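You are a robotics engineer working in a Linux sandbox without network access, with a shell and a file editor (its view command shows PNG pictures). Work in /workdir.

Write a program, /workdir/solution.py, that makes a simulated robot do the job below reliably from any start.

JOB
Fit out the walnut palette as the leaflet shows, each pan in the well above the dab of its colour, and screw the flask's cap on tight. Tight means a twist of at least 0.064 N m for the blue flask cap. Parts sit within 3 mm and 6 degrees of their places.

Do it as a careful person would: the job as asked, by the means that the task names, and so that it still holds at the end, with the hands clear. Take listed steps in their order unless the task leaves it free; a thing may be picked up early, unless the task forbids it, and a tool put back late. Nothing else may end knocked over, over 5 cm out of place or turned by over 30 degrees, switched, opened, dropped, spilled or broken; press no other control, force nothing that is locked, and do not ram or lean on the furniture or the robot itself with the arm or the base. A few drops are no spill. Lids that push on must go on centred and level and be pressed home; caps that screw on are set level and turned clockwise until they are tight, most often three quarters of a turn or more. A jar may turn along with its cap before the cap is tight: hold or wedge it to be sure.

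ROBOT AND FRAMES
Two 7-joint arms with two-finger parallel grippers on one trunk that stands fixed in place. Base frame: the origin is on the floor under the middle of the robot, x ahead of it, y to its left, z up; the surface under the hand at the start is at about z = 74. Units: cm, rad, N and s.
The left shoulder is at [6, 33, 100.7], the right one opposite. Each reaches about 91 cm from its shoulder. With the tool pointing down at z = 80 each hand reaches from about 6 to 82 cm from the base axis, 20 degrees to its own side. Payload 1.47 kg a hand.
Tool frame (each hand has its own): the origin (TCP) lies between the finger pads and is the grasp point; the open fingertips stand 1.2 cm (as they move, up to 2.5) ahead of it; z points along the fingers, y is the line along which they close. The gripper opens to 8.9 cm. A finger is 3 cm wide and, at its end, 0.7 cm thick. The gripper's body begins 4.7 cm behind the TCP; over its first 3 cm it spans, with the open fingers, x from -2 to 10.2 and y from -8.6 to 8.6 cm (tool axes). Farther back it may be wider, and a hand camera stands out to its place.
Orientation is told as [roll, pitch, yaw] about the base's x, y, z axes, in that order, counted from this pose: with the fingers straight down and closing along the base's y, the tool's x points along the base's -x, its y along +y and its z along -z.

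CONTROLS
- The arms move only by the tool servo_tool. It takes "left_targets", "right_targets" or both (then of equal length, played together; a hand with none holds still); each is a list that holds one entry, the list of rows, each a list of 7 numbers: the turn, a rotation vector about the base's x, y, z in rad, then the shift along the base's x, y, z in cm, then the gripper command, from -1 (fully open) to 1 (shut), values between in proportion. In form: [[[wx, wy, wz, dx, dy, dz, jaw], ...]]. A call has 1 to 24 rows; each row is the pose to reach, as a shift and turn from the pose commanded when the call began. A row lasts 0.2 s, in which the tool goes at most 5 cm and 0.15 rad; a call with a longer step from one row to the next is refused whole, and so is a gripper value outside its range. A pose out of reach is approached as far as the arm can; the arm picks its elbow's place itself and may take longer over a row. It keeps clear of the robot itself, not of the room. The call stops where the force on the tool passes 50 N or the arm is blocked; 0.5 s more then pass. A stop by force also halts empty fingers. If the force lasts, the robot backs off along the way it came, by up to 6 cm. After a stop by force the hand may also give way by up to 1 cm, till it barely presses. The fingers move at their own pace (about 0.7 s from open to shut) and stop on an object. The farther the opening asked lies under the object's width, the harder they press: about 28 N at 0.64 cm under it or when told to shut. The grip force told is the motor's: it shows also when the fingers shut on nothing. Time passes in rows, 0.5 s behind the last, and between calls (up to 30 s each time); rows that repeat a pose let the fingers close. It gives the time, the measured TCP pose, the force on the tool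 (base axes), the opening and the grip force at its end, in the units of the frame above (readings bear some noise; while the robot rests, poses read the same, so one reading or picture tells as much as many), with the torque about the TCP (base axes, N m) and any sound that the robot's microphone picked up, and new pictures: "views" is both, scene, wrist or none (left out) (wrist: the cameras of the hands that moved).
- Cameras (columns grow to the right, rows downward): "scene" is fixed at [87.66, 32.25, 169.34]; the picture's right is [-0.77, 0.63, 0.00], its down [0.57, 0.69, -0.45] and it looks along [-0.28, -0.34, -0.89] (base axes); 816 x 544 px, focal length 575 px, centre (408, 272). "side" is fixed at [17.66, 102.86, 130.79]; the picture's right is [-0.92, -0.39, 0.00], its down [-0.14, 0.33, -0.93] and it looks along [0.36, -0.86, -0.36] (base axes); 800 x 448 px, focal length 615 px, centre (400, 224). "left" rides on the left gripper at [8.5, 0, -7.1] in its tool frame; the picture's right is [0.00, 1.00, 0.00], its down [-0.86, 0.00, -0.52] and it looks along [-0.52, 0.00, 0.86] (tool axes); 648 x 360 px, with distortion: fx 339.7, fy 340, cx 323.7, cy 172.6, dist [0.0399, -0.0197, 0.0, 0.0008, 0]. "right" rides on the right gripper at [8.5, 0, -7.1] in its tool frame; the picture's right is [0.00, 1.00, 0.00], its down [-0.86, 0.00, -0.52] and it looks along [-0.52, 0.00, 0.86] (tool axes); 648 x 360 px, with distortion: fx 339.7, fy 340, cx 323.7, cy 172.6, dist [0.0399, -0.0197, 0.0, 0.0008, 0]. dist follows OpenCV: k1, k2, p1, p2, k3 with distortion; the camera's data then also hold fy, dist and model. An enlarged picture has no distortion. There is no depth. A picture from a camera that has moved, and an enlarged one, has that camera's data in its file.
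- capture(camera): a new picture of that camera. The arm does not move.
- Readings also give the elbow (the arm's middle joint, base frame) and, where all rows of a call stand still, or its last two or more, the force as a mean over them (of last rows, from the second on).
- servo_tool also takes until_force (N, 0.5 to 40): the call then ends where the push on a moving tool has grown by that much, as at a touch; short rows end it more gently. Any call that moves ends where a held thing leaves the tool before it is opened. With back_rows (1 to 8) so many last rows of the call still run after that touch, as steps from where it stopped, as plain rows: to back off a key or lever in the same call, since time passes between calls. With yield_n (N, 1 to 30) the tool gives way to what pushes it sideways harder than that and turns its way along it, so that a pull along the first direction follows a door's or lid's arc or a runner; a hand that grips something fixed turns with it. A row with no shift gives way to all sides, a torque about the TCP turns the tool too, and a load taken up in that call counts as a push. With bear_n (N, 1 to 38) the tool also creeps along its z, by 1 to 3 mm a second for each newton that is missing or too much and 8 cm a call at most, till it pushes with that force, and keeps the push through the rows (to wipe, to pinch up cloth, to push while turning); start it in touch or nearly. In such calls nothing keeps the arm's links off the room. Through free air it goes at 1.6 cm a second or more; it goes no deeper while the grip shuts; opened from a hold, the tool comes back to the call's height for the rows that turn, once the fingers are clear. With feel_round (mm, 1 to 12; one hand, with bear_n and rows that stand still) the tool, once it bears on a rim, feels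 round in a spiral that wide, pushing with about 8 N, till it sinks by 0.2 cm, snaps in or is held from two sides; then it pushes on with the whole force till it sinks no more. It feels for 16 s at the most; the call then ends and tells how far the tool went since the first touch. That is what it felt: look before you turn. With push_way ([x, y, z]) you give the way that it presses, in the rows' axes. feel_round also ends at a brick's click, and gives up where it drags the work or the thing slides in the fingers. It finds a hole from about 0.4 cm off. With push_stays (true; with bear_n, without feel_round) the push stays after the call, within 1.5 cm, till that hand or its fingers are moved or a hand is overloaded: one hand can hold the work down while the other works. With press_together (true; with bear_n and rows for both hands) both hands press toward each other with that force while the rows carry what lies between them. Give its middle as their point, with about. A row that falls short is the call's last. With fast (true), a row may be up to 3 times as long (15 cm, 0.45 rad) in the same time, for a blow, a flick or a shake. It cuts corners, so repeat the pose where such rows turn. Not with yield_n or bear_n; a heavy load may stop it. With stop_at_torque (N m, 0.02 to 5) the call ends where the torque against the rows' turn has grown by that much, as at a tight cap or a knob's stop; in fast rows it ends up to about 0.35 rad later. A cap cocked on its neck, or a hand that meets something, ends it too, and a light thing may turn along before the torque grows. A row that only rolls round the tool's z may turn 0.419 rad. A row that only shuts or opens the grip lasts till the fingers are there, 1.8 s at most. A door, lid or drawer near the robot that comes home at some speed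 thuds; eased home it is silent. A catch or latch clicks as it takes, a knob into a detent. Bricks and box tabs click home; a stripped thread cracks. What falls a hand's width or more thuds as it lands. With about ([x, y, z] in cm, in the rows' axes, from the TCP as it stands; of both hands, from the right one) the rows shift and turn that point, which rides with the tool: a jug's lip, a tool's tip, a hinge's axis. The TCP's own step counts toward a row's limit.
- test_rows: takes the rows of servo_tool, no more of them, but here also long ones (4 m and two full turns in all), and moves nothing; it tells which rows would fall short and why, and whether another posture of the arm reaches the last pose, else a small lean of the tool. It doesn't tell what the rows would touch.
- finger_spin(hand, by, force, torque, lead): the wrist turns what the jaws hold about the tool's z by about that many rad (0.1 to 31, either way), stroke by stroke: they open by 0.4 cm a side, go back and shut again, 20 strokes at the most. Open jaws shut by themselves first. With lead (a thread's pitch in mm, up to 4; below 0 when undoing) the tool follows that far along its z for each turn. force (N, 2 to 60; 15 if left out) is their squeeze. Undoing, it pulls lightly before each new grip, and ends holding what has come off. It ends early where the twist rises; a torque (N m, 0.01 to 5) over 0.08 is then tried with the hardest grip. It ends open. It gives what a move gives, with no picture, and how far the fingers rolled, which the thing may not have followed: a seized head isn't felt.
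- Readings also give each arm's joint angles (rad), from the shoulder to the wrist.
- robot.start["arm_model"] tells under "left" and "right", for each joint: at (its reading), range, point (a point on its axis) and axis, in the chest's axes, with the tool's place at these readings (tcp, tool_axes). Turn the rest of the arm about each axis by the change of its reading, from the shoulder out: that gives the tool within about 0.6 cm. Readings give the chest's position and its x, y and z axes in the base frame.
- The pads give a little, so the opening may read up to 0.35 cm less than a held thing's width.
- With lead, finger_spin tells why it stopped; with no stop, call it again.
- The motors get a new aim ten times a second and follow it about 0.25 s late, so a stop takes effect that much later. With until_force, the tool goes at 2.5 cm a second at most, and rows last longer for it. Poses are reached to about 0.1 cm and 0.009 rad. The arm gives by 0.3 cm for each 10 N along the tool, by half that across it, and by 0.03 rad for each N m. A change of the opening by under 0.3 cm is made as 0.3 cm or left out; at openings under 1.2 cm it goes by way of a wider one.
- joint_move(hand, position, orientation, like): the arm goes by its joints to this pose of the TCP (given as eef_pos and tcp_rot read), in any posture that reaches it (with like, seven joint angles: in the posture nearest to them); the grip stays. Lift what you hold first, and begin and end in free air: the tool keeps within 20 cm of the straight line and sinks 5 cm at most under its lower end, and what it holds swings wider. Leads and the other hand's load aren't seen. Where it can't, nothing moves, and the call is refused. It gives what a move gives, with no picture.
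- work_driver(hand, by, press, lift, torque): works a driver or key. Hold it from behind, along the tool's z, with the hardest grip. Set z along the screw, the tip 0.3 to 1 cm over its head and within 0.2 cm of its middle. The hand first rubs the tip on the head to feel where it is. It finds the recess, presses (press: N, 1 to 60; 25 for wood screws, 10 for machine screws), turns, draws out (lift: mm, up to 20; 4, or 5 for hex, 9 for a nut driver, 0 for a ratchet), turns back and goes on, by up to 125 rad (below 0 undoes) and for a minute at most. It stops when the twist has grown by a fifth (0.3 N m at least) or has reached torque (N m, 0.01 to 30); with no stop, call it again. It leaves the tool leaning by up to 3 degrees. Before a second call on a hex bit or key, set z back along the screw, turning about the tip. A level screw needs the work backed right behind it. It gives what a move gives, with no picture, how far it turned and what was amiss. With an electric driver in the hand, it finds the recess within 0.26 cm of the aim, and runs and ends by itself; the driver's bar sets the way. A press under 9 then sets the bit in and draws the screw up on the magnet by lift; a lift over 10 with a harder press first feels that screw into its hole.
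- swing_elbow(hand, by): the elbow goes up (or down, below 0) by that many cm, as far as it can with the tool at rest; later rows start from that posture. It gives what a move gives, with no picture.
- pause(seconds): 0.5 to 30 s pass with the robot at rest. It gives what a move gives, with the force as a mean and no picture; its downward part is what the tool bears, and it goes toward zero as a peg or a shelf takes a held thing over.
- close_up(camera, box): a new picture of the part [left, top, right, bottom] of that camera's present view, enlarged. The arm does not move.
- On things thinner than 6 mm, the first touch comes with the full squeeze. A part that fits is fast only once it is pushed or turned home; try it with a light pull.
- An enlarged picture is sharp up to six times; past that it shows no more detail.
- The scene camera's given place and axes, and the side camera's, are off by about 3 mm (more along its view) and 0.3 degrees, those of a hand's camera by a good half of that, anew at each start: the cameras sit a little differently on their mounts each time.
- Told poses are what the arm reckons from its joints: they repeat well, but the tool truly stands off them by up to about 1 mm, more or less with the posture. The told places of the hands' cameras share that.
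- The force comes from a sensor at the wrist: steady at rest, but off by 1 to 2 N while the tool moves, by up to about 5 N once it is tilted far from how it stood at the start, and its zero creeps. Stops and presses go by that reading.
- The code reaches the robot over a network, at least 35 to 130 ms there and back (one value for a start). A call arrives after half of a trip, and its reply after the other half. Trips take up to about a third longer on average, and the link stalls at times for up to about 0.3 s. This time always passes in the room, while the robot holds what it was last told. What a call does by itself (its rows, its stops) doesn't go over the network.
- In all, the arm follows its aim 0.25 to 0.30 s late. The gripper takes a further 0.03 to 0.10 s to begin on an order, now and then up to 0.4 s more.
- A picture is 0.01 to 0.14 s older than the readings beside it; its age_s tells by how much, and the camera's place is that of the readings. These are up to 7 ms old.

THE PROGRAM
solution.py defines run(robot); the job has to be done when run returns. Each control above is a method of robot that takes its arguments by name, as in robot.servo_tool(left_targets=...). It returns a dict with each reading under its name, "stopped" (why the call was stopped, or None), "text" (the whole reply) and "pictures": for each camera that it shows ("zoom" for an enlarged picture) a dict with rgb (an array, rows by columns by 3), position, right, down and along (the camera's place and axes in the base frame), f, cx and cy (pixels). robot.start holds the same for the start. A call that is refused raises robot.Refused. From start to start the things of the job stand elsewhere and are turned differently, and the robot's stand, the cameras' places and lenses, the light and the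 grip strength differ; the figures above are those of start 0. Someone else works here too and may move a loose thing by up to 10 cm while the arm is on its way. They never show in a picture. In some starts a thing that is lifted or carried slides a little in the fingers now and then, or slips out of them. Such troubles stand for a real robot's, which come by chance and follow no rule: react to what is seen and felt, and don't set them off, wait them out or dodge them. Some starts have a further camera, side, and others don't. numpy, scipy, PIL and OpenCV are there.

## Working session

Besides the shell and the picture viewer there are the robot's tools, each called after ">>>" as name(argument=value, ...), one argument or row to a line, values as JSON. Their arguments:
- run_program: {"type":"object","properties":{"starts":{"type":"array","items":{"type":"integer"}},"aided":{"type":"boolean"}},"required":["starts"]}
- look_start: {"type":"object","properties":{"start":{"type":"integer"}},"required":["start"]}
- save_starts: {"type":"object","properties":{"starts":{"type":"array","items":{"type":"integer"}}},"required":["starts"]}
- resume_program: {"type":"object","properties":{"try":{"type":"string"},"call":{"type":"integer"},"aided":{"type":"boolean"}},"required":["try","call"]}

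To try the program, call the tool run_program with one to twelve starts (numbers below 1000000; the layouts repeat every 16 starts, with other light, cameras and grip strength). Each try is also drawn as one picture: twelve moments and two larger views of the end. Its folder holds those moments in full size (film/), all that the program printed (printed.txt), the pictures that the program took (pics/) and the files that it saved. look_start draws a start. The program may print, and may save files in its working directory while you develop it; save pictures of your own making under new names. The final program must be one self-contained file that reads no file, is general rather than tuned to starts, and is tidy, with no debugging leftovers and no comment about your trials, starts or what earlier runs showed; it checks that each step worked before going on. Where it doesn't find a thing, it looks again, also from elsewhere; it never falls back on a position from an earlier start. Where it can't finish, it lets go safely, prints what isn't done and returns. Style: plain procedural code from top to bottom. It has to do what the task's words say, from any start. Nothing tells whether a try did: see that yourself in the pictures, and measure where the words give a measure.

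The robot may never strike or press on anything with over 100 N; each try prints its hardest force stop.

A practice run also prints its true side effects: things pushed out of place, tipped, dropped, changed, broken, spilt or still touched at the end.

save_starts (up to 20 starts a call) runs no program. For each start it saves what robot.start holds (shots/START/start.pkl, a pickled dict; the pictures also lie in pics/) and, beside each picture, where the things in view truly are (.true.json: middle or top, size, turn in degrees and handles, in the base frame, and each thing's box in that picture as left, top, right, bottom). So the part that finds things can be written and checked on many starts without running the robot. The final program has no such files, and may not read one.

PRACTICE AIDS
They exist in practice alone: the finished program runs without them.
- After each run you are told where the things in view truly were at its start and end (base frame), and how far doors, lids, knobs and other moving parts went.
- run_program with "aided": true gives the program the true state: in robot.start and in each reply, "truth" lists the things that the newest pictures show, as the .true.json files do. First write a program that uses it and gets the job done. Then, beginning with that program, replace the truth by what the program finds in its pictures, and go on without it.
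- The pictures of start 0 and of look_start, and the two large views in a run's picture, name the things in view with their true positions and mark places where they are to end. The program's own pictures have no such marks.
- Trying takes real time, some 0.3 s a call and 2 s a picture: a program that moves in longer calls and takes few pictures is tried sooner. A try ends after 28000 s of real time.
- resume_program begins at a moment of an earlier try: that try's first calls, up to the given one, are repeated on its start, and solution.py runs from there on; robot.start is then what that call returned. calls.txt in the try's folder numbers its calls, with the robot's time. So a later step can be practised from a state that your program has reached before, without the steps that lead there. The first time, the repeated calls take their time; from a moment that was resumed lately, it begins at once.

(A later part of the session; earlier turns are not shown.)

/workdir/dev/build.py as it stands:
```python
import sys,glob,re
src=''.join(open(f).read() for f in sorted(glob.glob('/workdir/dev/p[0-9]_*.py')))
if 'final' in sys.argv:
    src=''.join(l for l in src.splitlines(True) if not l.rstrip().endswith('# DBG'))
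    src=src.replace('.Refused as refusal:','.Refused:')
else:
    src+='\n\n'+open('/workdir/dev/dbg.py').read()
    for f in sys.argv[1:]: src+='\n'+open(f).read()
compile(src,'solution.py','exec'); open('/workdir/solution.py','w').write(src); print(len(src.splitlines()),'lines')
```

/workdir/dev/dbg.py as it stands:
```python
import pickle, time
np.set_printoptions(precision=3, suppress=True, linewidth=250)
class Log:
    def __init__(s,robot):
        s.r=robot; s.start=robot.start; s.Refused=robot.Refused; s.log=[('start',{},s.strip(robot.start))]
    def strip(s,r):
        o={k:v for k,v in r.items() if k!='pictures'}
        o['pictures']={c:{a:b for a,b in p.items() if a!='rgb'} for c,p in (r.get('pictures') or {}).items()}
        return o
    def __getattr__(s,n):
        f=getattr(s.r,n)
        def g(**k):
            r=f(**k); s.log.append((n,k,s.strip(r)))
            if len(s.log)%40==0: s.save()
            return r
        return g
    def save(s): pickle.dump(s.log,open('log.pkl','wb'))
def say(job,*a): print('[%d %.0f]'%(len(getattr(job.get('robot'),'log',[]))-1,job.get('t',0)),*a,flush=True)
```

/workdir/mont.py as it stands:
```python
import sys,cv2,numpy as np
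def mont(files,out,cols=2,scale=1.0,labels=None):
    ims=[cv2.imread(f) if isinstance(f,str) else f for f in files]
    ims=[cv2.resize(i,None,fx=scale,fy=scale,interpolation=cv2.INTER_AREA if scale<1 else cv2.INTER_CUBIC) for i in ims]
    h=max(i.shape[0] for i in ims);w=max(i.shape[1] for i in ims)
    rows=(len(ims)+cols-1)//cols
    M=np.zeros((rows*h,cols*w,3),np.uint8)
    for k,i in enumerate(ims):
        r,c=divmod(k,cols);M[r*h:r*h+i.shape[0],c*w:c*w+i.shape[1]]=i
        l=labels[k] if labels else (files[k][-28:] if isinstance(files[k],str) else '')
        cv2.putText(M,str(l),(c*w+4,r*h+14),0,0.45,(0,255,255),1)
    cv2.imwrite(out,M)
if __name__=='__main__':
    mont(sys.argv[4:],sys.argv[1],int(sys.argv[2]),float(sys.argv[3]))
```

```bash
cd /workdir && cat dev/p2_find.py dev/p3_arm.py
```

```text
# ---------------------------------------------------------------- finding things

ON_TABLE = (1.0, 1.0, 0.03, 0.002, 0.002, 0.3)
CELL = 0.5
CELLS = np.dstack(np.meshgrid(np.arange(15, 105, CELL), np.arange(-80, 80, CELL), TABLE_Z, indexing='ij')).reshape(180, 320, 3)


def colour_at(picture, points):
    return np.median(sample(picture['rgb'], project(picture, points)), axis=0)


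def colour_misfit(picture, seen, beside, ground, name):
    """How far a colour seen is from the named one, allowing for glare and overexposure, next to a grey of known shade."""
    light = (beside / picture['white']).mean()
    glare = np.array([0, 0.02, 0.05, 0.1, 0.16, 0.25, 0.4, 0.6, 0.9])[:, None, None]
    gain = np.linspace(-0.3, 0.3, 13)[:, None]
    expected = light * picture['white'] * np.exp(gain) * ((np.power(COLOURS[name], 2.2) + glare) / (ground ** 2.2 + glare)) ** (1 / 2.2)
    misfit = np.linalg.norm(np.minimum(expected, 250) - np.minimum(seen, 250), axis=2) * ground / light
    return (misfit + 0.25 * np.abs(gain.T)).min()


def judge(picture, kind, where):
    """For every part of this kind: how well it explains what the picture shows at this pose."""
    shape = painted(picture, bodies_of(kind, where))
    distance = cv2.distanceTransform((~shape).astype(np.uint8), cv2.DIST_L2, 3) / pixels_per_cm(picture, where)
    around = (distance > 0.7) & (distance < 1.1) & picture['open']
    table = around & picture['table']
    beside = np.median(picture['rgb'][table if table.any() else picture['table']], axis=0)
    patch = np.array([(x, y, SIZES[kind][2]) for x in (-0.4, 0, 0.4) for y in (-0.7, -0.3, 0, 0.3, 0.7)])
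    if kind == 'brush':
        patch = np.array([(x, 0, 0.6) for x in np.arange(-5.5, 1.5, 0.5)])
    seen = colour_at(picture, apply(where, patch))
    merit = support(picture, kind, where, picture['fingers'])[0] - 0.4 * max(0.0, 0.8 - table.sum() / max(around.sum(), 1))
    if kind == 'pan':
        paint = cv2.dilate(painted(picture, bodies_of(kind, where)[1:]).astype(np.uint8), np.ones((3, 3), np.uint8)) > 0
        wall = picture['rgb'][shape & ~paint] / picture['white']
        if len(wall) > 8:
            merit -= max(0.0, np.median(np.ptp(wall, axis=1) / (wall.max(axis=1) + 1)) - 0.35)
    misfits = {name: colour_misfit(picture, seen, beside, 0.45, name) for name in KINDS if KINDS[name] == kind}
    merits = {name: merit - (0.3 if kind in ('cup', 'dish') else 2) * min(misfit, 0.25) for name, misfit in misfits.items()}
    return merits, pixels_per_cm(picture, where) ** 2 * (0.15 if np.sort(seen)[1] > 240 else 1.0)


def patches(mask, size):
    """Areas and middles of the parts of a mask that are wider than this many pixels."""
    disc = cv2.getStructuringElement(cv2.MORPH_ELLIPSE, (size, size))
    count, labels, _, middles = cv2.connectedComponentsWithStats(cv2.erode(mask.astype(np.uint8), disc), connectivity=4)
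    areas = np.bincount(cv2.dilate(labels.astype(np.float32), disc).astype(int).ravel(), minlength=count)
    return list(zip(areas[1:], middles[1:]))


def sightings(picture, kinds):
    """Merits, kinds and poses that may explain the patches which break the table's grey."""
    mask = ~picture['table'] & picture['open']
    spots = patches(mask, 5)
    for width in (1.3, 2.4):
        spots += [(area, middle) for area, middle in patches(mask, int(width * 340 / (picture['eye'][2] - TABLE_Z)) | 1)
                  if all(np.linalg.norm(middle - other) > 5 or area < 0.6 * size for size, other in spots)]
    found = []
    for (area, middle), kind in itertools.product(spots, kinds):
        x, y, _ = on_plane(picture, [middle], TABLE_Z + SIZES[kind][2] / 2)[0]
        guess = level(x, y, TABLE_Z, 0)
        expected = cv2.dilate(painted(picture, bodies_of(kind, guess)).astype(np.uint8), np.ones((5, 5), np.uint8)).sum()
        if not 0.55 * expected < area < 2.6 * expected or pixels_per_cm(picture, guess) < 4.5:
            continue
        yaws = np.arange(0, PERIODS[kind] or 0.01, 0.45 / SIZES[kind][:2].max())
        score, where = search_level(picture, kind, guess, yaws, 1.2, 0.2, picture['fingers'])
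        if score > 0.35:
            where = fit([(picture, picture['fingers'])], kind, where, ON_TABLE)
            merit = max(judge(picture, kind, where)[0].values())
            if merit > 0.35 and support(picture, kind, where, picture['fingers'])[1] > 0.8:
                found.append((merit, kind, where))
    return found


def review(thing, picture):
    """Adds what a picture tells about a thing, and returns False if the table is bare in its place."""
    kind, fingers = thing['kind'], picture['fingers']
    if support(picture, kind, thing['pose'], fingers)[1] < 0.8 or pixels_per_cm(picture, thing['pose']) < 4.5:
        return True
    where = search_level(picture, kind, thing['pose'], (0,), 0.6, 0.15, fingers)[1]
    where = fit([(picture, fingers)], kind, where, ON_TABLE)
    edges = support(picture, kind, where, fingers)[0]
    if edges < 0.3 and picture['table'][painted(picture, bodies_of(kind, thing['pose']))].mean() > 0.7:
        return False
    merits, weight = judge(picture, kind, where)
    share = weight / (weight + thing['weight'])
    thing['merits'] = {name: share * merit + (1 - share) * thing['merits'].get(name, 0) for name, merit in merits.items()}
    thing['weight'] = min(thing['weight'] + weight, 400)
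    if edges > 0.5 and share > 0.25:
        thing['pose'] = where
    return True


def absorb(job, pictures):
    """Brings the chart of the table and the list of loose things up to date."""
    kinds = sorted({KINDS[name] for name in KINDS if name not in job['placed']})
    found = []
    for picture in pictures:
        find_table(picture)
        pixels = project(picture, CELLS).reshape(-1, 2)
        inside = np.flatnonzero(in_frame(picture, pixels))
        columns, rows = pixels[inside].round().astype(int).T
        job['seen'].flat[inside] += picture['open'][rows, columns]
        job['bare'].flat[inside] += picture['table'][rows, columns]
        found += sightings(picture, kinds) if picture['table'].any() else []
    for _, kind, where in sorted(found, key=lambda sighting: -sighting[0]):
        twins = [thing for thing in job['things'] if thing['kind'] == kind and apart(thing['pose'], where) < 2]
        if not any(apart(thing['pose'], where) < 0.7 and yaw_gap(kind, thing['pose'], where) < 0.2 for thing in twins):
            job['things'].append({'kind': kind, 'pose': where, 'merits': {}, 'weight': 0.0})
    job['things'] = [thing for thing in job['things']
                     if all(review(thing, picture) for picture in pictures if picture['table'].any()) and thing['merits']]


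def yaw_gap(kind, first, second):
    period = PERIODS[kind]
    return abs(wrap((yaw_of(first) - yaw_of(second)) * 2 * np.pi / period)) * period / (2 * np.pi) if period else 0.0


def loose_parts(job):
    """Which of the things seen is which of the parts that are still to be placed."""
    things = []
    for thing in sorted(job['things'], key=lambda thing: -max(thing['merits'].values())):
        if all(apart(thing['pose'], other['pose']) > 1.7 for other in things):
            things.append(thing)
    names = [name for name in KINDS if name not in job['placed'] and name != job['held']]
    gains = np.array([[max(0.0, thing['merits'].get(name, 0) - 0.45) for thing in things] for name in names])
    gains = gains.reshape(len(names), len(things))
    return {names[i]: things[j] for i, j in zip(*linear_sum_assignment(-gains)) if gains[i, j] > 0}


def placed_bodies(job, palette, leave=None):
    return [body for name, where in job['placed'].items() if name != leave for body in bodies_of(KINDS[name], palette @ where)]


def track_palette(job, picture, guess, cover, radius=0.8):
    """Notes the palette's pose if the picture shows it close to the guess."""
    guess = level(*guess[:2, 3], TABLE_Z, yaw_of(guess))
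    start = guess
    if radius:
        start = search_level(picture, 'palette', guess, np.arange(-3, 4) * 0.02 * radius, radius, 0.1 * radius + 0.05, cover)[1]
    cover = cover + placed_bodies(job, start)
    where = fit([(picture, cover)], 'palette', start, (1.0, 1.0, 0.1, 0.003, 0.003, 0.1))
    edges, share = support(picture, 'palette', where, cover)
    job['quality'] = (edges, share)  # DBG
    if edges > 0.5 and share > 0.06:
        job['palette'] = where
        return True
    return False


def find_palette(job, pictures, cover=()):
    """Tries the walnut-coloured patches of the palette's size, the likeliest first."""
    tries = []
    for picture in pictures:
        tone = np.log(picture['soft'] / picture['white'] + 10)
        wood = ((tone[..., 0] - tone[..., 1] > 0.15) & picture['open']).astype(np.uint8)
        for area, middle in patches(cv2.morphologyEx(wood, cv2.MORPH_CLOSE, np.ones((11, 11), np.uint8)), 15):
            guess = level(*on_plane(picture, [middle], TABLE_Z + PALETTE_HEIGHT)[0, :2], TABLE_Z, 0)
            fill = area / painted(picture, bodies_of('palette', guess)[:1]).sum(initial=1)
            if 0.4 < fill < 1.5 and in_frame(picture, middle) and pixels_per_cm(picture, guess) > 5:
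                tries.append((abs(fill - 1) + 0.02 * np.linalg.norm(guess[:2, 3] - (55, 0)), picture, guess))
    for _, picture, guess in sorted(tries, key=lambda entry: entry[0])[:8]:
        hidden = picture['fingers'] + list(cover)
        score, where = search_level(picture, 'palette', guess, np.arange(0, 2 * np.pi, 0.05), 6.0, 0.5, hidden)
        if score > 0.2 and support(picture, 'palette', where, hidden)[1] > 0.4 and track_palette(job, picture, where, hidden):
            return True
    return False


def read_dabs(job, pictures):
    """The well that belongs to each colour. Where the dabs are hard to make out, the leaflet's plan tips the scale."""
    colours = WARM + COOL
    misfits, weights = -0.04 * np.eye(10), np.ones(10)
    for picture in pictures:
        if support(picture, 'palette', job['palette'], picture['fingers'])[1] < 0.4:
            continue
        where = fit([(picture, picture['fingers'])], 'palette', job['palette'], ON_TABLE, reach=0.4)
        for well, (x, y) in enumerate(WELLS):
            dab, paper = [apply(where, [(x + dx, y - DAB_BELOW_WELL + dy, PALETTE_HEIGHT) for dx in steps for dy in (-0.1, 0, 0.1)])
                          for steps in ((-0.3, 0, 0.3), (-1.15, 1.15))]
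            if in_sight(picture, paper, picture['fingers']).all():
                seen, beside = colour_at(picture, dab), colour_at(picture, paper)
                weight = 0.1 if beside.min() > 240 else 1.0
                misfits[well] += weight * np.array([colour_misfit(picture, seen, beside, 0.85, name) for name in colours])
                misfits[well, well] -= 0.04 * weight
                weights[well] += weight
    return {colours[colour]: WELLS[well] for well, colour in zip(*linear_sum_assignment(misfits / weights[:, None]))}


# ---------------------------------------------------------------- the arms

HANDS = {'left': 1, 'right': -1}
OPEN = 8.9
DOWN = np.diag([-1.0, 1.0, -1.0, 1.0])


def arm_of(start, hand):
    model, chest = start['arm_model'][hand], pose(start['chest position'])
    chest[:3, :3] = np.array(start['chest axes']).T
    tool = pose(model['tcp'])
    tool[:3, :3] = np.array(model['tool_axes']).T
    return {'at': np.array(model['at']), 'range': np.array(model['range']), 'points': apply(chest, model['point']),
            'axes': np.array(model['axis']) @ chest[:3, :3].T, 'tool': chest @ tool}


def forward(arm, joints):
    """The tool's pose at these joint angles, and how it changes with each of them."""
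    chain, axes, points = np.eye(4), [], []
    for axis, point, angle in zip(arm['axes'], arm['points'], joints - arm['at']):
        axes.append(chain[:3, :3] @ axis)
        points.append(apply(chain, point))
        link = pose(vector=axis * angle)
        link[:3, 3] = point - link[:3, :3] @ point
        chain = chain @ link
    tool = chain @ arm['tool']
    return tool, np.hstack([np.cross(axes, tool[:3, 3] - points), 30 * np.array(axes)]).T


def azimuth(arm, tool):
    return np.arctan2(*(tool[1::-1, 3] - arm['points'][0, 1::-1]))


def posture(arm, tool):
    """Joint angles that reach this pose with the elbow on top, or None."""
    joints, free = np.array([0, 0.3, 0, 1.7, 0, 1.3, 0]), [0, 1, 3, 4, 5, 6]
    joints[0] = (azimuth(arm, tool) - azimuth(arm, forward(arm, joints)[0])) * np.sign(arm['axes'][0, 2])
    reached, slopes = forward(arm, joints)
    joints[6] = np.arctan2(tool[:3, 0] @ reached[:3, 1], tool[:3, 0] @ reached[:3, 0]) * np.sign(slopes[3:, 6] @ reached[:3, 2])
    for _ in range(14):
        reached, slopes = forward(arm, joints)
        error = np.r_[tool[:3, 3] - reached[:3, 3], 30 * turn_vector(tool[:3, :3] @ reached[:3, :3].T)]
        if np.linalg.norm(error) < 0.05:
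            joints[6] = wrap(joints[6])
            return joints if np.all((joints > arm['range'][:, 0] + 0.05) & (joints < arm['range'][:, 1] - 0.05)) else None
        change = np.linalg.solve(slopes[:, free].T @ slopes[:, free] + np.eye(6), slopes[:, free].T @ error)
        joints[free] += change / max(1, np.abs(change).max() / 0.4)
    return None


def camera_pose(shot):
    matrix = pose(shot['position'])
    matrix[:3, :3] = np.array([shot['right'], shot['down'], shot['along']]).T
    return matrix


def note_readings(job, reply):
    for hand, arm in job['arms'].items():
        arm['now'] = pose(reply[hand + '_eef_pos'], Rotation.from_euler('xyz', reply[hand + '_tcp_rot']).as_rotvec()) @ DOWN
        arm['width'] = reply[hand + '_width']
        arm['joints'] = np.array(reply[hand + '_joint angles'])  # DBG
    job['t'] = reply['t']  # DBG
    return reply


def look(job, hand, part=None):
    """A picture from a hand's camera, enlarged to a part [left, top, right, bottom] of its view if one is given."""
    arm, robot = job['arms'][hand], job['robot']
    shot = robot.close_up(camera=hand, box=part)['pictures']['zoom'] if part else robot.capture(camera=hand)['pictures'][hand]
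    arm['now'] = camera_pose(shot) @ np.linalg.inv(arm['mount'])
    picture = prepare(shot, arm['now'], arm['width'])
    picture['eye'] -= arm['now'][:3, :3] @ arm['offset']
    return picture


def look_closely(job, hand, picture, points):
    height, width = picture['rgb'].shape[:2]
    pixels = np.clip(project(picture, points), 0, (width, height))
    half = np.clip(0.58 * (np.ptp(pixels, axis=0) / (width, height)).max(), 0.15, 0.5) * np.array([width, height])
    middle = np.clip((pixels.min(axis=0) + pixels.max(axis=0)) / 2, half, (width, height) - half)
    return look(job, hand, [int(edge) for edge in np.r_[middle - half, middle + half]])


def lean_and_wrist(arm, tool):
    """The tool's lean as a level rotation vector, and how far its camera is turned from pointing away from the shoulder."""
    lean = np.cross((0, 0, -1), tool[:3, 2])
    lean /= np.sinc(np.arccos(np.clip(-tool[2, 2], -1, 1)) / np.pi)
    camera = turn(-lean) @ tool[:3, 0]
    return lean, wrap(np.arctan2(camera[1], camera[0]) - azimuth(arm, tool))


def between(arm, start, goal, step):
    """Poses along the straight line to the goal, turning the way that the wrist's range allows."""
    (lean, wrist), (last_lean, last_wrist) = lean_and_wrist(arm, start), lean_and_wrist(arm, goal)
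    yaw, last_yaw = azimuth(arm, start) + wrist + np.pi, azimuth(arm, goal) + last_wrist + np.pi
    angle = abs(last_yaw - yaw) + np.linalg.norm(last_lean - lean)
    count = int(max(np.linalg.norm(goal[:3, 3] - start[:3, 3]) / step, angle / 0.12)) + 1
    return [pose(start[:3, 3] + share * (goal[:3, 3] - start[:3, 3]), lean + share * (last_lean - lean))
            @ level(0, 0, 0, yaw + share * (last_yaw - yaw)) @ DOWN for share in np.arange(1, count + 1) / count]


def send(job, hand, poses, **options):
    arm = job['arms'][hand]
    rows = [[*turn_vector(where[:3, :3] @ arm['now'][:3, :3].T), *(where[:3, 3] - arm['now'][:3, 3]), arm['jaw']] for where in poses]
    return note_readings(job, job['robot'].servo_tool(**{hand + '_targets': [np.array(rows).tolist()]}, **options))


def glide(job, hand, goal, step=3.5, **options):
    """Moves the tool straight to the goal. Returns False if something stopped it."""
    arm = job['arms'][hand]
    for _ in range(6):
        path = between(arm, arm['now'], goal, step)
        reply = send(job, hand, path[:24], **options)
        if reply['stopped']:
            say(job, 'stop', hand, reply['stopped'], arm['now'][:3, 3], goal[:3, 3], arm['joints']) if not options else None  # DBG
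            return False
        if len(path) <= 24:
            return True
    return False


def rise(job, hand, height):
    return glide(job, hand, shifted(job['arms'][hand]['now'], (0, 0, height)), 2.0)


def set_opening(job, hand, width):
    arm = job['arms'][hand]
    arm['jaw'] = float(np.clip(1 - 2 * width / OPEN, -1, 1))
    send(job, hand, [arm['now']])
    return arm['width']


def staging(arm, tool):
    """An upright pose in free air, above the tool's pose or nearer to the shoulder."""
    shoulder, heading = arm['points'][0, :2], azimuth(arm, tool)
    radius = np.clip(np.linalg.norm(tool[:2, 3] - shoulder), 28, 60)
    x, y = shoulder + radius * np.array([np.cos(heading), np.sin(heading)])
    wrist = np.clip(lean_and_wrist(arm, tool)[1], -2.75, 2.75)
    return level(x, y, max(tool[2, 3], TABLE_Z + 22), heading + wrist + np.pi) @ DOWN


def swing(job, hand, goal):
    """Takes an empty hand through free air to a high pose, by its joints."""
    arm = job['arms'][hand]
    if arm['now'][2, 3] < TABLE_Z + 20:
        if arm['now'][2, 3] < TABLE_Z + 9.5:
            rise(job, hand, TABLE_Z + 10 - arm['now'][2, 3])
        glide(job, hand, staging(arm, arm['now']))
    joints = posture(arm, goal)
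    try:
        orientation = Rotation.from_matrix((goal @ DOWN)[:3, :3]).as_euler('xyz')
        reply = job['robot'].joint_move(hand=hand, position=goal[:3, 3].tolist(), orientation=orientation.tolist(),
                                        **({} if joints is None else {'like': joints.tolist()}))
    except job['robot'].Refused as refusal:
        say(job, 'refused', hand, goal[:3, 3], refusal)  # DBG
        return glide(job, hand, goal)
    return not note_readings(job, reply)['stopped']


def park(job, hand):
    goal = level(33, 43 * HANDS[hand], TABLE_Z + 31, 1.2 * HANDS[hand]) @ DOWN
    if np.linalg.norm(job['arms'][hand]['now'][:3, 3] - goal[:3, 3]) > 2:
        swing(job, hand, goal)


def travel(job, hand, goal):
    """Parks the other hand and takes this empty one to the goal from above."""
    arm = job['arms'][hand]
    park(job, 'left' if hand == 'right' else 'right')
    above = staging(arm, goal)
    near = apart(arm['now'], goal) < 4 and len(between(arm, arm['now'], goal, 3.5)) < 5
    if not near and not swing(job, hand, above):
        return False
    return (not near and np.allclose(above, goal, atol=0.01)) or glide(job, hand, goal)
```

```bash
cd /workdir && cat dev/p4_plan.py dev/p5_job.py
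```

```text
# ---------------------------------------------------------------- planning

HOVER = 7.0
LEANS = (0.0, 0.2, -0.2, 0.42, 0.6, 0.75)


def cloud(kind, where):
    """Points that fill a thing."""
    length, width, height = SIZES[kind]
    lines = [np.linspace(-size / 2, size / 2, int(size / 0.45) + 2) for size in (length, width)]
    points = np.array(list(itertools.product(*lines, (height,) if kind == 'palette' else (0, height / 2, height))))
    if not PERIODS[kind]:
        points[:, :2] /= np.maximum(1, np.linalg.norm(points[:, :2], axis=1, keepdims=True) / (length / 2))
    return apply(where, points)


def footprint(kind, where, margin):
    local = apply(np.linalg.inv(where), CELLS)
    return np.all(np.abs(local - (0, 0, SIZES[kind][2] / 2)) < SIZES[kind] / 2 + margin, axis=2)


def obstacles(job, leave=None, with_palette=True):
    """Points of all that a hand must keep clear of. Beyond the bare table, leaflets and walls are taken to rise steeply."""
    things = [(KINDS[name], thing['pose']) for name, thing in loose_parts(job).items()]
    known = np.any([footprint(kind, where, 1.3) for kind, where in things + [('palette', job['palette'])]], axis=0)
    bare = grey_opening((job['bare'] > 0.35 * job['seen']) | known, 5)
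    edge = grey_opening(grey_closing((bare * CELLS[..., 0]).max(axis=0), 23), 15)
    beyond = CELLS[..., 0] - grey_erosion(edge, 7) - 0.8
    clutter = cv2.erode(((job['bare'] == 0) & (job['seen'] > 0) & ~known).astype(np.uint8), np.ones((2, 2), np.uint8)) > 0
    heights = np.where(beyond > 0, np.minimum(1.75 * beyond, 26), 2.6 * (clutter & (CELLS[..., 0] > 24)))
    points = [(CELLS + heights[..., None] * (0, 0, 1))[heights > 0]]
    points += [cloud(KINDS[name], thing['pose']) for name, thing in loose_parts(job).items() if name != leave]
    points += [cloud(KINDS[name], job['palette'] @ where) for name, where in job['placed'].items() if name != leave]
    return np.vstack(points + [cloud('palette', job['palette'])] * with_palette)


def clearance(points, tool, width, opening, load=None):
    """The least gap between the points and a hand whose fingers move between two openings, with the points of its load."""
    near = points[np.abs(points[:, :2] - tool[:2, 3]).max(axis=1) < 17]
    local = apply(np.linalg.inv(tool), near)
    folded = np.column_stack([local[:, 0], np.abs(local[:, 1]), local[:, 2]])
    tip = fingertip(width)
    boxes = [((-1.58, width / 2, -4.7), (1.58, opening / 2 + 0.7, tip)),
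             ((-1.7, width / 2, -4.7), (1.7, opening / 2 + 1.0, tip - 1.6)),
             ((-1.9, 0, -4.7), (1.9, max(opening / 2 + 1.6, 5.0), tip - 4.6)),
             ((-2.2, 0, -12), (2.2, 6.5 + opening / 4, -4.7)), ((0, 0, -12), (10.4, 3.0, -4.7)), ((-5, 0, -35), (5, 5, -7.7))]
    gaps = [np.maximum(low - folded, folded - high).max(axis=1).min(initial=9) for low, high in np.array(boxes)]
    if load is not None:
        gaps.append(np.maximum(load.min(axis=0) - local, local - load.max(axis=0)).max(axis=1).min(initial=9))
    return min(gaps)


def strain(arm, tool, points, width, opening):
    """How awkward it is to work at this pose and above it; infinite where it can't be done."""
    if abs(lean_and_wrist(arm, tool)[1]) > 2.75 or np.linalg.norm((tool[:3, 3] - 28 * tool[:3, 2] - arm['points'][0])[:2]) > 76:
        return np.inf
    poses = [tool, shifted(tool, (0, 0, HOVER))]
    gap = min(clearance(points, where, width, opening) for where in poses)
    if gap < -0.1:
        return np.inf
    cost = 1.5 * max(0.0, 0.35 - gap) + 0.7 * max(0.0, 0.8 - gap)
    for where in poses:
        joints = posture(arm, where)
        if joints is None or abs(joints[6]) > 2.75 or joints[3] < 0.78:
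            return np.inf
        cost += 0.5 * max(0.0, abs(joints[6]) - 2.2) + max(0.0, 1.15 - joints[3])
    return cost


def grips(kind, lean, final):
    """Ways to hold a part with this lean: the tool's pose in the part's frame, the width held and a cost."""
    quarters = {'pan': (0, 2) if final else (0, 1, 2, 3), 'dish': (1, 3), 'brush': (0, 2),
                'cup': np.arange(8) / 2, 'cap': np.arange(8) / 2}.get(kind, (0, 1, 2, 3))
    for quarter in quarters:
        width = 1.12 if kind == 'brush' else SIZES[kind][1 - int(quarter) % 2]
        height = (GRIP_HEIGHTS[kind] if final or kind == 'flask' else min(GRIP_HEIGHTS[kind], 0.3)) + 1.45 * abs(np.sin(lean))
        for shift in (0, 0.4, -0.4) if kind == 'pan' else (0,):
            tool = (level(-1.5 * (kind == 'brush'), 0, 0, quarter * np.pi / 2) @ pose((shift - lean, 0, height), (0, lean, 0))
                    @ DOWN @ pose((0, 0, -fingertip(width))))
            yield {'tool': tool, 'width': width, 'cost': 4 * abs(lean) + 0.5 * abs(shift) + 0.15 * width}


def variants(kind, where):
    """The poses in which a part looks the same."""
    return [where @ level(0, 0, 0, yaw) for yaw in np.arange(0, 2 * np.pi - 0.01, PERIODS[kind] or np.pi / 4)]


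def picks(job, kind, source, lean, final, points):
    for (hand, arm), grip in itertools.product(job['arms'].items(), grips(kind, lean, final)):
        for roll in (0, 0.2, -0.2) if kind == 'brush' and not lean else (0,):
            rolled = pose((0, 0, 0.6 + 0.9 * abs(roll)), (roll, 0, 0)) @ pose((0, 0, -0.6))
            cost = strain(arm, source @ rolled @ grip['tool'], points, grip['width'], grip['width'] + 1.5)
            if cost < np.inf:
                yield dict(grip, hand=hand, take=rolled @ grip['tool'], cost=grip['cost'] + cost + 5 * abs(roll))


def best_move(job, name, source, goals, final, points, goal_points, limit=np.inf):
    """The cheapest way for one hand to take a part from the source to one of the goals, or None."""
    kind, best = KINDS[name], None
    for lean in LEANS:
        if 4 * abs(lean) >= limit or (final and abs(lean) > (0 if kind == 'cap' else 0.3)):
            break
        for pick in sorted(picks(job, kind, source, lean, final, points), key=lambda pick: pick['cost']):
            arm = job['arms'][pick['hand']]
            for goal in goals:
                if pick['cost'] < limit:
                    cost = pick['cost'] + strain(arm, goal @ pick['tool'], goal_points, pick['width'], pick['width'] + 0.7)
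                    cost += 0.05 * abs(lean_and_wrist(arm, goal @ pick['tool'])[1] - lean_and_wrist(arm, source @ pick['take'])[1])
                    if cost < limit:
                        best, limit = dict(pick, goal=goal, cost=cost, final=final), cost
    return best


def free_spots(kind, points, start, end):
    """Places on the table with room for a part and a hand, those on the way first."""
    spots = [np.array([x, y]) for x in range(32, 64, 3) for y in range(-36, 37, 3)]
    rooms = [np.linalg.norm(points[:, :2] - spot, axis=1).min() - SIZES[kind].max() / 2 for spot in spots]
    costs = [np.linalg.norm(spot - start[:2, 3]) + np.linalg.norm(spot - end[:2, 3]) + 0.6 * np.linalg.norm(spot - (38, 0))
             + 8 * max(0.0, 4.5 - room) for spot, room in zip(spots, rooms)]
    return [spots[i] for i in np.argsort(costs) if rooms[i] > 1.5]


def plan(job, name, source):
    """The next move for a part: into its place if one hand can do that well, else to a spot from where one can."""
    kind, seat = KINDS[name], job['palette'] @ seat_of(job, name)
    points, seat_points = obstacles(job, name), obstacles(job, name, with_palette=False)
    direct = best_move(job, name, source, variants(kind, seat), True, points, seat_points)
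    limit = direct['cost'] - 1.2 if direct else np.inf
    if limit < 1.0:
        return direct
    for x, y in free_spots(kind, points, source, seat)[:12:2]:
        onward = []
        for yaw in np.arange(0, PERIODS[kind] or 0.1, np.pi / 4):
            move = best_move(job, name, level(x, y, TABLE_Z, yaw), variants(kind, seat), True, points, seat_points, limit)
            onward += [(move['cost'], level(x, y, TABLE_Z, yaw))] if move else []
        least = min((cost for cost, _ in onward), default=0)
        goals = [goal for cost, spot in onward if cost < least + 0.4 for goal in variants(kind, spot)]
        relay = goals and best_move(job, name, source, goals, False, points, points, limit - least + 0.6)
        if relay:
            return relay
    return direct


def seat_of(job, name):
    """Where a part is to end, in the palette's frame."""
    if name == 'cap':
        return seat_of(job, 'flask') @ pose((0, 0, 5.35))
    return level(*job['seats'][name], PALETTE_HEIGHT - DEPTHS[KINDS[name]], 0)


# ---------------------------------------------------------------- looking round

# Where the left hand looks from (x, y, heading); the right hand takes the mirrored poses.
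SURVEY = ((50, 42, np.pi), (64, 42, np.pi / 2), (56, 22, np.pi / 2), (33, 13, 0), (55, 4, 0), (56, 8, -np.pi / 2), (56, 42, -np.pi / 2))
SECOND_SURVEY = ((45, 15, np.pi), (64, 15, np.pi), (64, 42, np.pi), (42, 35, np.pi / 2), (42, 0, np.pi / 2), (42, 25, -np.pi / 2),
                 (64, 25, -np.pi / 2), (50, 42, -0.6))


def survey(job, stations):
    """Pictures of the whole table from both hands. The open fingers in them tell how each camera really sits."""
    pictures = []
    for hand, side in HANDS.items():
        arm, own = job['arms'][hand], []
        park(job, 'left' if hand == 'right' else 'right')
        set_opening(job, hand, OPEN)
        for x, y, heading in stations:
            if swing(job, hand, level(x, y * side, TABLE_Z + 32, heading * side) @ DOWN):
                own.append(look(job, hand))
        fingers = [fit([(picture, [])], 'fingers', picture['tool'], (0.3, 0.3, 0.3, 0.003, 0.003, 0.003), reach=0.3) for picture in own]
        if own:
            offset = np.median([(np.linalg.inv(picture['tool']) @ where)[:3, 3] for picture, where in zip(own, fingers)], axis=0)
            arm['offset'] = arm['offset'] + offset
            for picture in own:
                picture['eye'] -= picture['tool'][:3, :3] @ offset
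        pictures += own
    absorb(job, pictures)
    return pictures


def views_of(job, place, height, count):
    """Pictures of a place from up to this many sides, each with the hand that gets there more easily."""
    points = obstacles(job)
    for heading in np.array([0, 4, 2, 6, 1, 5, 3, 7]) * np.pi / 4:
        tool = level(*place[:2, 3], TABLE_Z + height, heading) @ pose((8.5 - 0.45 * (height + 7), 0, 0)) @ DOWN
        cost, hand = min((strain(arm, shifted(tool, (0, 0, -3)), points, OPEN, OPEN) + 0.01 * abs(tool[1, 3] - arm['points'][0, 1]), hand)
                         for hand, arm in job['arms'].items())
        if count and cost < np.inf and travel(job, hand, tool):
            count -= 1
            set_opening(job, hand, OPEN)
            yield look(job, hand)


def locate(job, name):
    """The loose part of this name; looks near where it last was, then everywhere, if it is not known."""
    if name not in loose_parts(job) and name in job['last']:
        for picture in views_of(job, job['last'][name], 22, 4):
            absorb(job, [picture])
            if name in loose_parts(job):
                break
    for stations in (SECOND_SURVEY, SURVEY):
        if name not in loose_parts(job):
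            survey(job, stations)
    return loose_parts(job).get(name)


# ---------------------------------------------------------------- handling

def take(job, name, thing, move):
    """Looks at a loose part from above, grips it and lifts it a little. Returns its pose in the hand, or None."""
    hand, kind, planned = move['hand'], KINDS[name], thing['pose']
    arm = job['arms'][hand]
    job['last'][name] = planned
    if not travel(job, hand, shifted(planned @ move['take'], (0, 0, HOVER))):
        return None
    set_opening(job, hand, OPEN)
    absorb(job, [look(job, hand)])
    say(job, 'hover', name, hand, 'merit %.2f' % thing['merits'][name], 'moved', thing['pose'][:3, 3] - planned[:3, 3], arm['joints'])  # DBG
    if loose_parts(job).get(name) is not thing or apart(thing['pose'], planned) > 1:
        return None
    source = thing['pose'] if PERIODS[kind] else shifted(planned, thing['pose'][:3, 3] - planned[:3, 3])
    source = level(*source[:2, 3], TABLE_Z, yaw_of(source))
    if not close_on(job, hand, kind, source @ move['take'], move['width']):
        return None
    job['held'], job['things'] = name, [other for other in job['things'] if apart(other['pose'], source) > 1.7]
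    job['bare'] += 20 * footprint(kind, source, 1.3)
    rise(job, hand, 1.0)
    return np.linalg.inv(move['tool'])


def close_on(job, hand, kind, tool, width):
    """Goes down round a part and grips it. Backs off if something is in the way or the width is not the part's."""
    set_opening(job, hand, width + 1.5)
    glide(job, hand, shifted(tool, (0, 0, min(SIZES[kind][2] + 1.0, 5.0))))
    glide(job, hand, tool, 0.5, until_force=6.0)
    if job['arms'][hand]['now'][2, 3] < tool[2, 3] + 0.25:
        reached = set_opening(job, hand, width - 0.5 if kind == 'sponge' else 0)
        say(job, 'closed %.2f' % reached, job['arms'][hand]['now'][:3, 3] - tool[:3, 3])  # DBG
        if kind == 'sponge' or abs(reached - width) < 0.3:
            return True
        set_opening(job, hand, max(reached, width) + 1.0)
    say(job, 'no grip', job['arms'][hand]['now'][:3, 3] - tool[:3, 3])  # DBG
    rise(job, hand, HOVER)
    return False


def in_hand(job, hand, kind, held, closely):
    """A picture, and the held part's pose in the hand as it shows there (None if it is gone)."""
    picture = look(job, hand)
    tool = picture['tool']
    expected = tool @ held
    views = [(picture, [])]
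    if closely:
        views.append((look_closely(job, hand, picture, np.vstack(bodies_of(kind, expected))), []))
    middle = pose(apply(held, (0, 0, SIZES[kind][2] / 2)))
    swung = [tool @ middle @ pose(vector=(0, angle, 0)) @ np.linalg.inv(middle) @ held for angle in np.arange(-6, 7) * 0.1]
    slid = search(picture, kind, swung, tool[:3, ::2][:, :2].T, 1.2, 0.08)[1]
    pivot = np.abs(held[1, :3])
    options = []
    for start, play, bonus in ((expected, 0.002, 0.04), (shifted(expected, slid[:3, 3] - expected[:3, 3]), 0.002, 0.03), (slid, 0.1, 0.0)):
        where = fit(views, kind, start, np.r_[0.3, 0.3, 0.3, 0.002 + play * pivot[:2], 0.005], reach=0.12)
        options.append((np.mean([support(view, kind, where, [])[0] for view, _ in views]) + bonus, where))
    score, where = max(options, key=lambda option: option[0])
    job['hand'] = np.array([option[0] for option in options])  # DBG
    return picture, np.linalg.inv(tool) @ where if score > 0.5 else None


def carry(job, hand, name, held, goal):
    """Takes the held part over to the goal, no higher than it has to."""
    arm, load, points = job['arms'][hand], cloud(KINDS[name], held), obstacles(job, name)
    tool, options = goal @ np.linalg.inv(held), []
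    for z in max(arm['now'][2, 3], tool[2, 3]) + np.arange(0, 12, 1.0):
        start, end = [shifted(where, (0, 0, z - where[2, 3])) for where in (arm['now'], tool)]
        gap = min(clearance(points, where, arm['width'], arm['width'], load) for where in [start] + between(arm, start, end, 1.5))
        options.append((min(gap, 1.3) - 0.01 * z, start, end))
        if gap > 1.3:
            break
    _, start, end = max(options, key=lambda option: option[0])
    say(job, 'carry z %.1f gap %.2f' % (start[2, 3], _ + 0.01 * start[2, 3]))  # DBG
    return all(glide(job, hand, where) for where in (start, end))


def let_go(job, hand):
    set_opening(job, hand, job['arms'][hand]['width'] + (1.2 if job['held'] == 'sponge' else 0.7))
    job['held'] = None
    rise(job, hand, HOVER)


def put_down(job, hand, name, held, spot):
    """Sets the held part on the table at this spot."""
    kind = KINDS[name]
    if carry(job, hand, name, held, shifted(spot, (0, 0, 1))):
        held = in_hand(job, hand, kind, held, False)[1]
        if held is not None:
            glide(job, hand, shifted(spot, (0, 0, 0.6)) @ np.linalg.inv(held), 1.5)
            glide(job, hand, shifted(spot, (0, 0, -0.3)) @ np.linalg.inv(held), 0.2, until_force=3.0)
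    job['last'][name] = job['arms'][hand]['now']
    let_go(job, hand)
    set_opening(job, hand, OPEN)
    absorb(job, [look(job, hand)])


def over_palette(job, hand, name, held, seat):
    """Carries the held part over its seat, wherever the palette now is. Returns its pose in the hand, or None."""
    kind = KINDS[name]
    above = shifted(seat, (0, 0, DEPTHS.get(kind, 1.05) + 2.5))
    for _ in range(3):
        believed = job['palette']
        if not carry(job, hand, name, held, believed @ above):
            return None
        picture, held = in_hand(job, hand, kind, held, False)
        if held is None:
            return None
        found = track_palette(job, picture, believed, picture['fingers'] + bodies_of(kind, picture['tool'] @ held))
        say(job, 'over', name, found, np.array(job['quality']), job['palette'][:3, 3] - believed[:3, 3], job['hand'], held[:3, 3], job['arms'][hand]['joints'])  # DBG
        if found and apart(job['palette'], believed) < 1.5:
            return held
        if not found:
            glide(job, hand, staging(job['arms'][hand], job['arms'][hand]['now']))
            picture = look(job, hand)
            find_table(picture)
            find_palette(job, [picture], bodies_of(kind, picture['tool'] @ held))
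    return None


def line_up(job, hand, name, held, aim):
    """Steers the held part to a pose in the palette's frame, measuring both in the same pictures."""
    kind, arm = KINDS[name], job['arms'][hand]
    corners = box(*SIZES[kind][:2], 0, 0)
    glide(job, hand, shifted(job['palette'] @ aim, (0, 0, 0.25)) @ np.linalg.inv(held), 1.0)
    for round_ in range(6):
        if round_ in (0, 2):
            picture, held = in_hand(job, hand, kind, held, True)
            if held is None:
                return None
        else:
            picture = look(job, hand)
        if not track_palette(job, picture, job['palette'], picture['fingers'] + bodies_of(kind, picture['tool'] @ held), 0.3):
            return None
        error = np.linalg.inv(job['palette'] @ aim) @ picture['tool'] @ held
        miss = np.abs(apply(error, corners) - corners).max(axis=0) if PERIODS[kind] else np.abs(error[:3, 3])
        say(job, '  line', error[:3, 3], turn_vector(error), 'held', held[:3, 3], job['hand'], np.array(job['quality']), '%.2f' % job['palette'][2, 3])  # DBG
        if (miss[:2].max() < 0.028 + 0.004 * round_ and miss[2] < 0.3) or round_ == 5:
            break
        goal = job['palette'] @ aim @ np.linalg.inv(held)
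        if abs(error[2, 3]) < 0.07:
            goal[2, 3] = arm['now'][2, 3]
        glide(job, hand, goal)
    return held


def foot_height(job, hand, held):
    return (np.linalg.inv(job['palette']) @ job['arms'][hand]['now'] @ held)[2, 3] - PALETTE_HEIGHT


def insert(job, hand, name, held, seat):
    """Lowers the held part into its pocket; where it lands on the rim, it tries again a little to one side."""
    kind, arm = KINDS[name], job['arms'][hand]
    depth = DEPTHS[kind]
    for along, across in ((0, 0), (0, 0), (1, 0), (-1, 0), (0, 1), (0, -1), (2, 0), (-2, 0), (1, 1), (-1, -1), (1, -1), (-1, 1)):
        aside = 0.055 * job['palette'][:3, :3].T @ arm['now'][:3, :2] @ (along, across)
        held = line_up(job, hand, name, held, shifted(seat, (*aside[:2], depth + 0.17)))
        if held is None:
            return None
        glide(job, hand, shifted(arm['now'], (0, 0, -foot_height(job, hand, held) - depth - 0.12)), 0.15, until_force=3.0)
        say(job, 'insert', name, along, across, 'foot %.2f' % foot_height(job, hand, held))  # DBG
        look(job, hand); say(job, '   down', (np.linalg.inv(job['palette'] @ seat) @ arm['now'] @ held)[:3, 3])  # DBG
        if foot_height(job, hand, held) < -min(0.6 * depth, depth - 0.3) - 0.1 * (kind != 'brush'):
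            return held
        rise(job, hand, 0.3 - foot_height(job, hand, held))
    return None


def seen_in_place(job, name, picture):
    """The pose in which a picture shows a placed part, in the palette's frame, and how sure that is."""
    kind, seat = KINDS[name], job['palette'] @ job['placed'][name]
    view = dict(picture, floor=job['palette'][2, 3] + PALETTE_HEIGHT + 0.05)
    cover = picture['fingers'] + [body for body in placed_bodies(job, job['palette'], name)
                                  if apart(pose(body.mean(axis=0)), pose(picture['eye'])) < apart(seat, pose(picture['eye']))]
    where = fit([(view, cover)], kind, seat, (0.3, 0.3, 0.1, 0.05, 0.05, 0.1), reach=0.25)
    return np.linalg.inv(job['palette']) @ where, support(view, kind, where, cover)


def screw_cap(job, hand, held, seat):
    arm = job['arms'][hand]
    picture = look(job, hand)
    cover = picture['fingers'] + bodies_of('cap', picture['tool'] @ held)
    flask = fit([(dict(picture, floor=TABLE_Z + PALETTE_HEIGHT + 0.1), cover)], 'flask', job['palette'] @ job['placed']['flask'], (0.1, 0.1, 0.05, 0.003, 0.003, 0.03))
    neck = apply(np.linalg.inv(job['palette']) @ flask, (0, 0, SIZES['flask'][2]))
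    say(job, 'neck', neck)  # DBG
    held = line_up(job, hand, 'cap', held, shifted(seat, neck - seat[:3, 3] + (0, 0, 0.2)))
    if held is None:
        return False
    glide(job, hand, shifted(arm['now'], (0, 0, -1.6)), 0.15, until_force=4.0)
    say(job, 'cap down', foot_height(job, hand, held) + 1.4)  # DBG
    for _ in range(3):
        reply = note_readings(job, job['robot'].finger_spin(hand=hand, by=12.0, force=25.0, torque=0.1, lead=3.0))
        say(job, 'spin', reply['text'][:700], foot_height(job, hand, held) + 1.4)  # DBG
        if reply['stopped']:
            break
    arm['jaw'] = 1 - 2 * arm['width'] / OPEN
    return True


def fit_in(job, name):
    """Gets one part from the table into its place. Returns whether that worked."""
    for _ in range(7):
        thing = locate(job, name)
        move = thing and plan(job, name, thing['pose'])
        if not move:
            return False
        say(job, 'PLAN', name, move['hand'], 'final' if move['final'] else 'relay', 'cost %.2f' % move['cost'], thing['pose'][:2, 3], move['goal'][:2, 3], 'lean %.2f' % np.arccos(-move['take'][2, 2]))  # DBG
        hand, held = move['hand'], None
        seat = np.linalg.inv(job['palette']) @ move['goal']
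        held = take(job, name, thing, move)
        if held is None:
            continue
        if not move['final']:
            put_down(job, hand, name, held, move['goal'])
            continue
        held = over_palette(job, hand, name, held, seat)
        done = held is not None and (screw_cap(job, hand, held, seat) if name == 'cap' else insert(job, hand, name, held, seat) is not None)
        job['last'][name] = job['arms'][hand]['now']
        let_go(job, hand)
        if done:
            job['placed'][name] = seat
            set_opening(job, hand, OPEN)
            picture = look(job, hand)
            track_palette(job, picture, job['palette'], picture['fingers'])
            where, sure = seen_in_place(job, name, picture)
            error = np.linalg.inv(seat) @ where
            say(job, 'SEATED', name, error[:3, 3], turn_vector(error), np.array(sure))  # DBG
            return True
        say(job, 'FAILED', name)  # DBG
    return False


def run(robot):
    robot = Log(robot)  # DBG
    job = {'robot': robot, 'arms': {hand: arm_of(robot.start, hand) for hand in HANDS}, 'things': [], 'placed': {}, 'last': {},
           'held': None, 'seen': np.zeros(CELLS.shape[:2], int), 'bare': np.zeros(CELLS.shape[:2], int)}
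    note_readings(job, robot.start)
    for hand, arm in job['arms'].items():
        arm.update(jaw=-1.0, offset=np.zeros(3), mount=np.linalg.inv(arm['now']) @ camera_pose(robot.start['pictures'][hand]))
    pictures = survey(job, SURVEY)
    if not find_palette(job, pictures):
        pictures = survey(job, SECOND_SURVEY)
        if not find_palette(job, pictures):
            print('Nothing is done: the palette was not found.')
            return
    job['seats'] = dict(POCKETS, **read_dabs(job, pictures))
    say(job, 'palette', job['palette'][:3, 3], np.degrees(yaw_of(job['palette'])), [job['seats'][n] for n in WARM + COOL] == WELLS, [arm['offset'] for arm in job['arms'].values()])  # DBG
    say(job, {n: (round(t['merits'][n], 2), t['pose'][:2, 3].round(1).tolist()) for n, t in loose_parts(job).items()})  # DBG
    for name in WARM + COOL + ('dish', 'sponge', 'brush', 'cup', 'flask', 'cap'):
        if not fit_in(job, name):
            print('Not done:', name)
            break
    for hand in HANDS:
        park(job, hand)
    robot.save()  # DBG
    print(' ' * 2500)  # DBG
```

```bash
cd /workdir && python3 dev/build.py && ls runs | tail -20 && cat dev/off.py dev/ed.py
```

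```text
1176 lines
002_start6
003_start0
004_start0
005_start0
006_start0
007_start0
009_start17
009_start18
009_start19
009_start20
009_start21
009_start23
009_start26
009_start27
009_start28
009_start29
009_start30
009_start31
import sys,glob,json,pickle,time,os
sys.path.insert(0,'/workdir')
from mont import mont
for f in sorted(glob.glob('/workdir/dev/p[0-9]_*.py')): exec(compile(open(f).read(),f,'exec'))
np.set_printoptions(precision=3,suppress=True,linewidth=200)
def shot(f):
    c=json.load(open(f.replace('.png','.json'))); c['rgb']=cv2.imread(f)[:,:,::-1].copy(); return c
def tool_of(c):
    r,d,a=[np.array(c[k]) for k in('right','down','along')]; s=0.5172; k=np.sqrt(1-s*s)
    T=np.eye(4); T[:3,0]=-k*d-s*a; T[:3,1]=r; T[:3,2]=-s*d+k*a; T[:3,3]=np.array(c['position'])-T[:3,:3]@[8.5,0,-7.1]; return T
def pic(f,w=8.9):
    c=shot(f); p=prepare(c,tool_of(c),w); p['name']=f; p['tool']=tool_of(c); return p
def kindof(n): return 'pan' if 'pan' in n else n.split()[-1]
def truths(run):
    L=pickle.load(open(run+'/log.pkl','rb')); T={}
    for e in L:
        for t in e[2].get('truth') or []:
            n=t['name'].split()[0] if 'pan' in t['name'] else t['name'].split()[-1]
            if n not in T and kindof(t['name']) in SHAPES: T[n]=(kindof(t['name']),level(*t['centre'][:2],t['foot_top_z'][0],np.radians(t['yaw'])))
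    return T
def draw(p,items,s=1,cover=(),crop=None,sp=0.1):
    im=cv2.resize(p['rgb'],None,fx=s,fy=s,interpolation=cv2.INTER_CUBIC).clip(0,255).astype(np.uint8)[:,:,::-1].copy()
    for k,W in items:
        P,_=outline(p,k,W,sp); P=P[in_sight(p,P,cover)]
        for u,v in (project(p,P)+.5)*s-.5: im[int(round(v)),int(round(u))]=(0,255,0)
    if crop is not None:
        u,v=((project(p,crop[0][None])[0])*s).astype(int); a,b=crop[1:]
        im=cv2.copyMakeBorder(im,b,b,a,a,cv2.BORDER_CONSTANT)[max(v,0):max(v,0)+2*b,max(u,0):max(u,0)+2*a]
    return im
def grid(ims,cols,out,s=1):
    h=max(i.shape[0] for i in ims); w=max(i.shape[1] for i in ims); rows=-(-len(ims)//cols); G=np.zeros((rows*h,cols*w,3),np.uint8)
    for n,i in enumerate(ims): G[n//cols*h:n//cols*h+i.shape[0],n%cols*w:n%cols*w+i.shape[1]]=i
    cv2.imwrite(out,cv2.resize(G,None,fx=s,fy=s,interpolation=cv2.INTER_AREA))
exec(open('/workdir/dev/dbg.py').read())
def sub(f,*pairs):
    f='/workdir/dev/'+f; s=open(f).read()
    for a,b in zip(pairs[::2],pairs[1::2]):
        assert s.count(a)==1,(f,s.count(a),a[:80]); s=s.replace(a,b)
    open(f,'w').write(s)
def between(f,a,b,new):
    f='/workdir/dev/'+f; s=open(f).read(); i=s.index(a); j=s.index(b,i) if b else len(s)
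    open(f,'w').write(s[:i]+new+s[j:])
```

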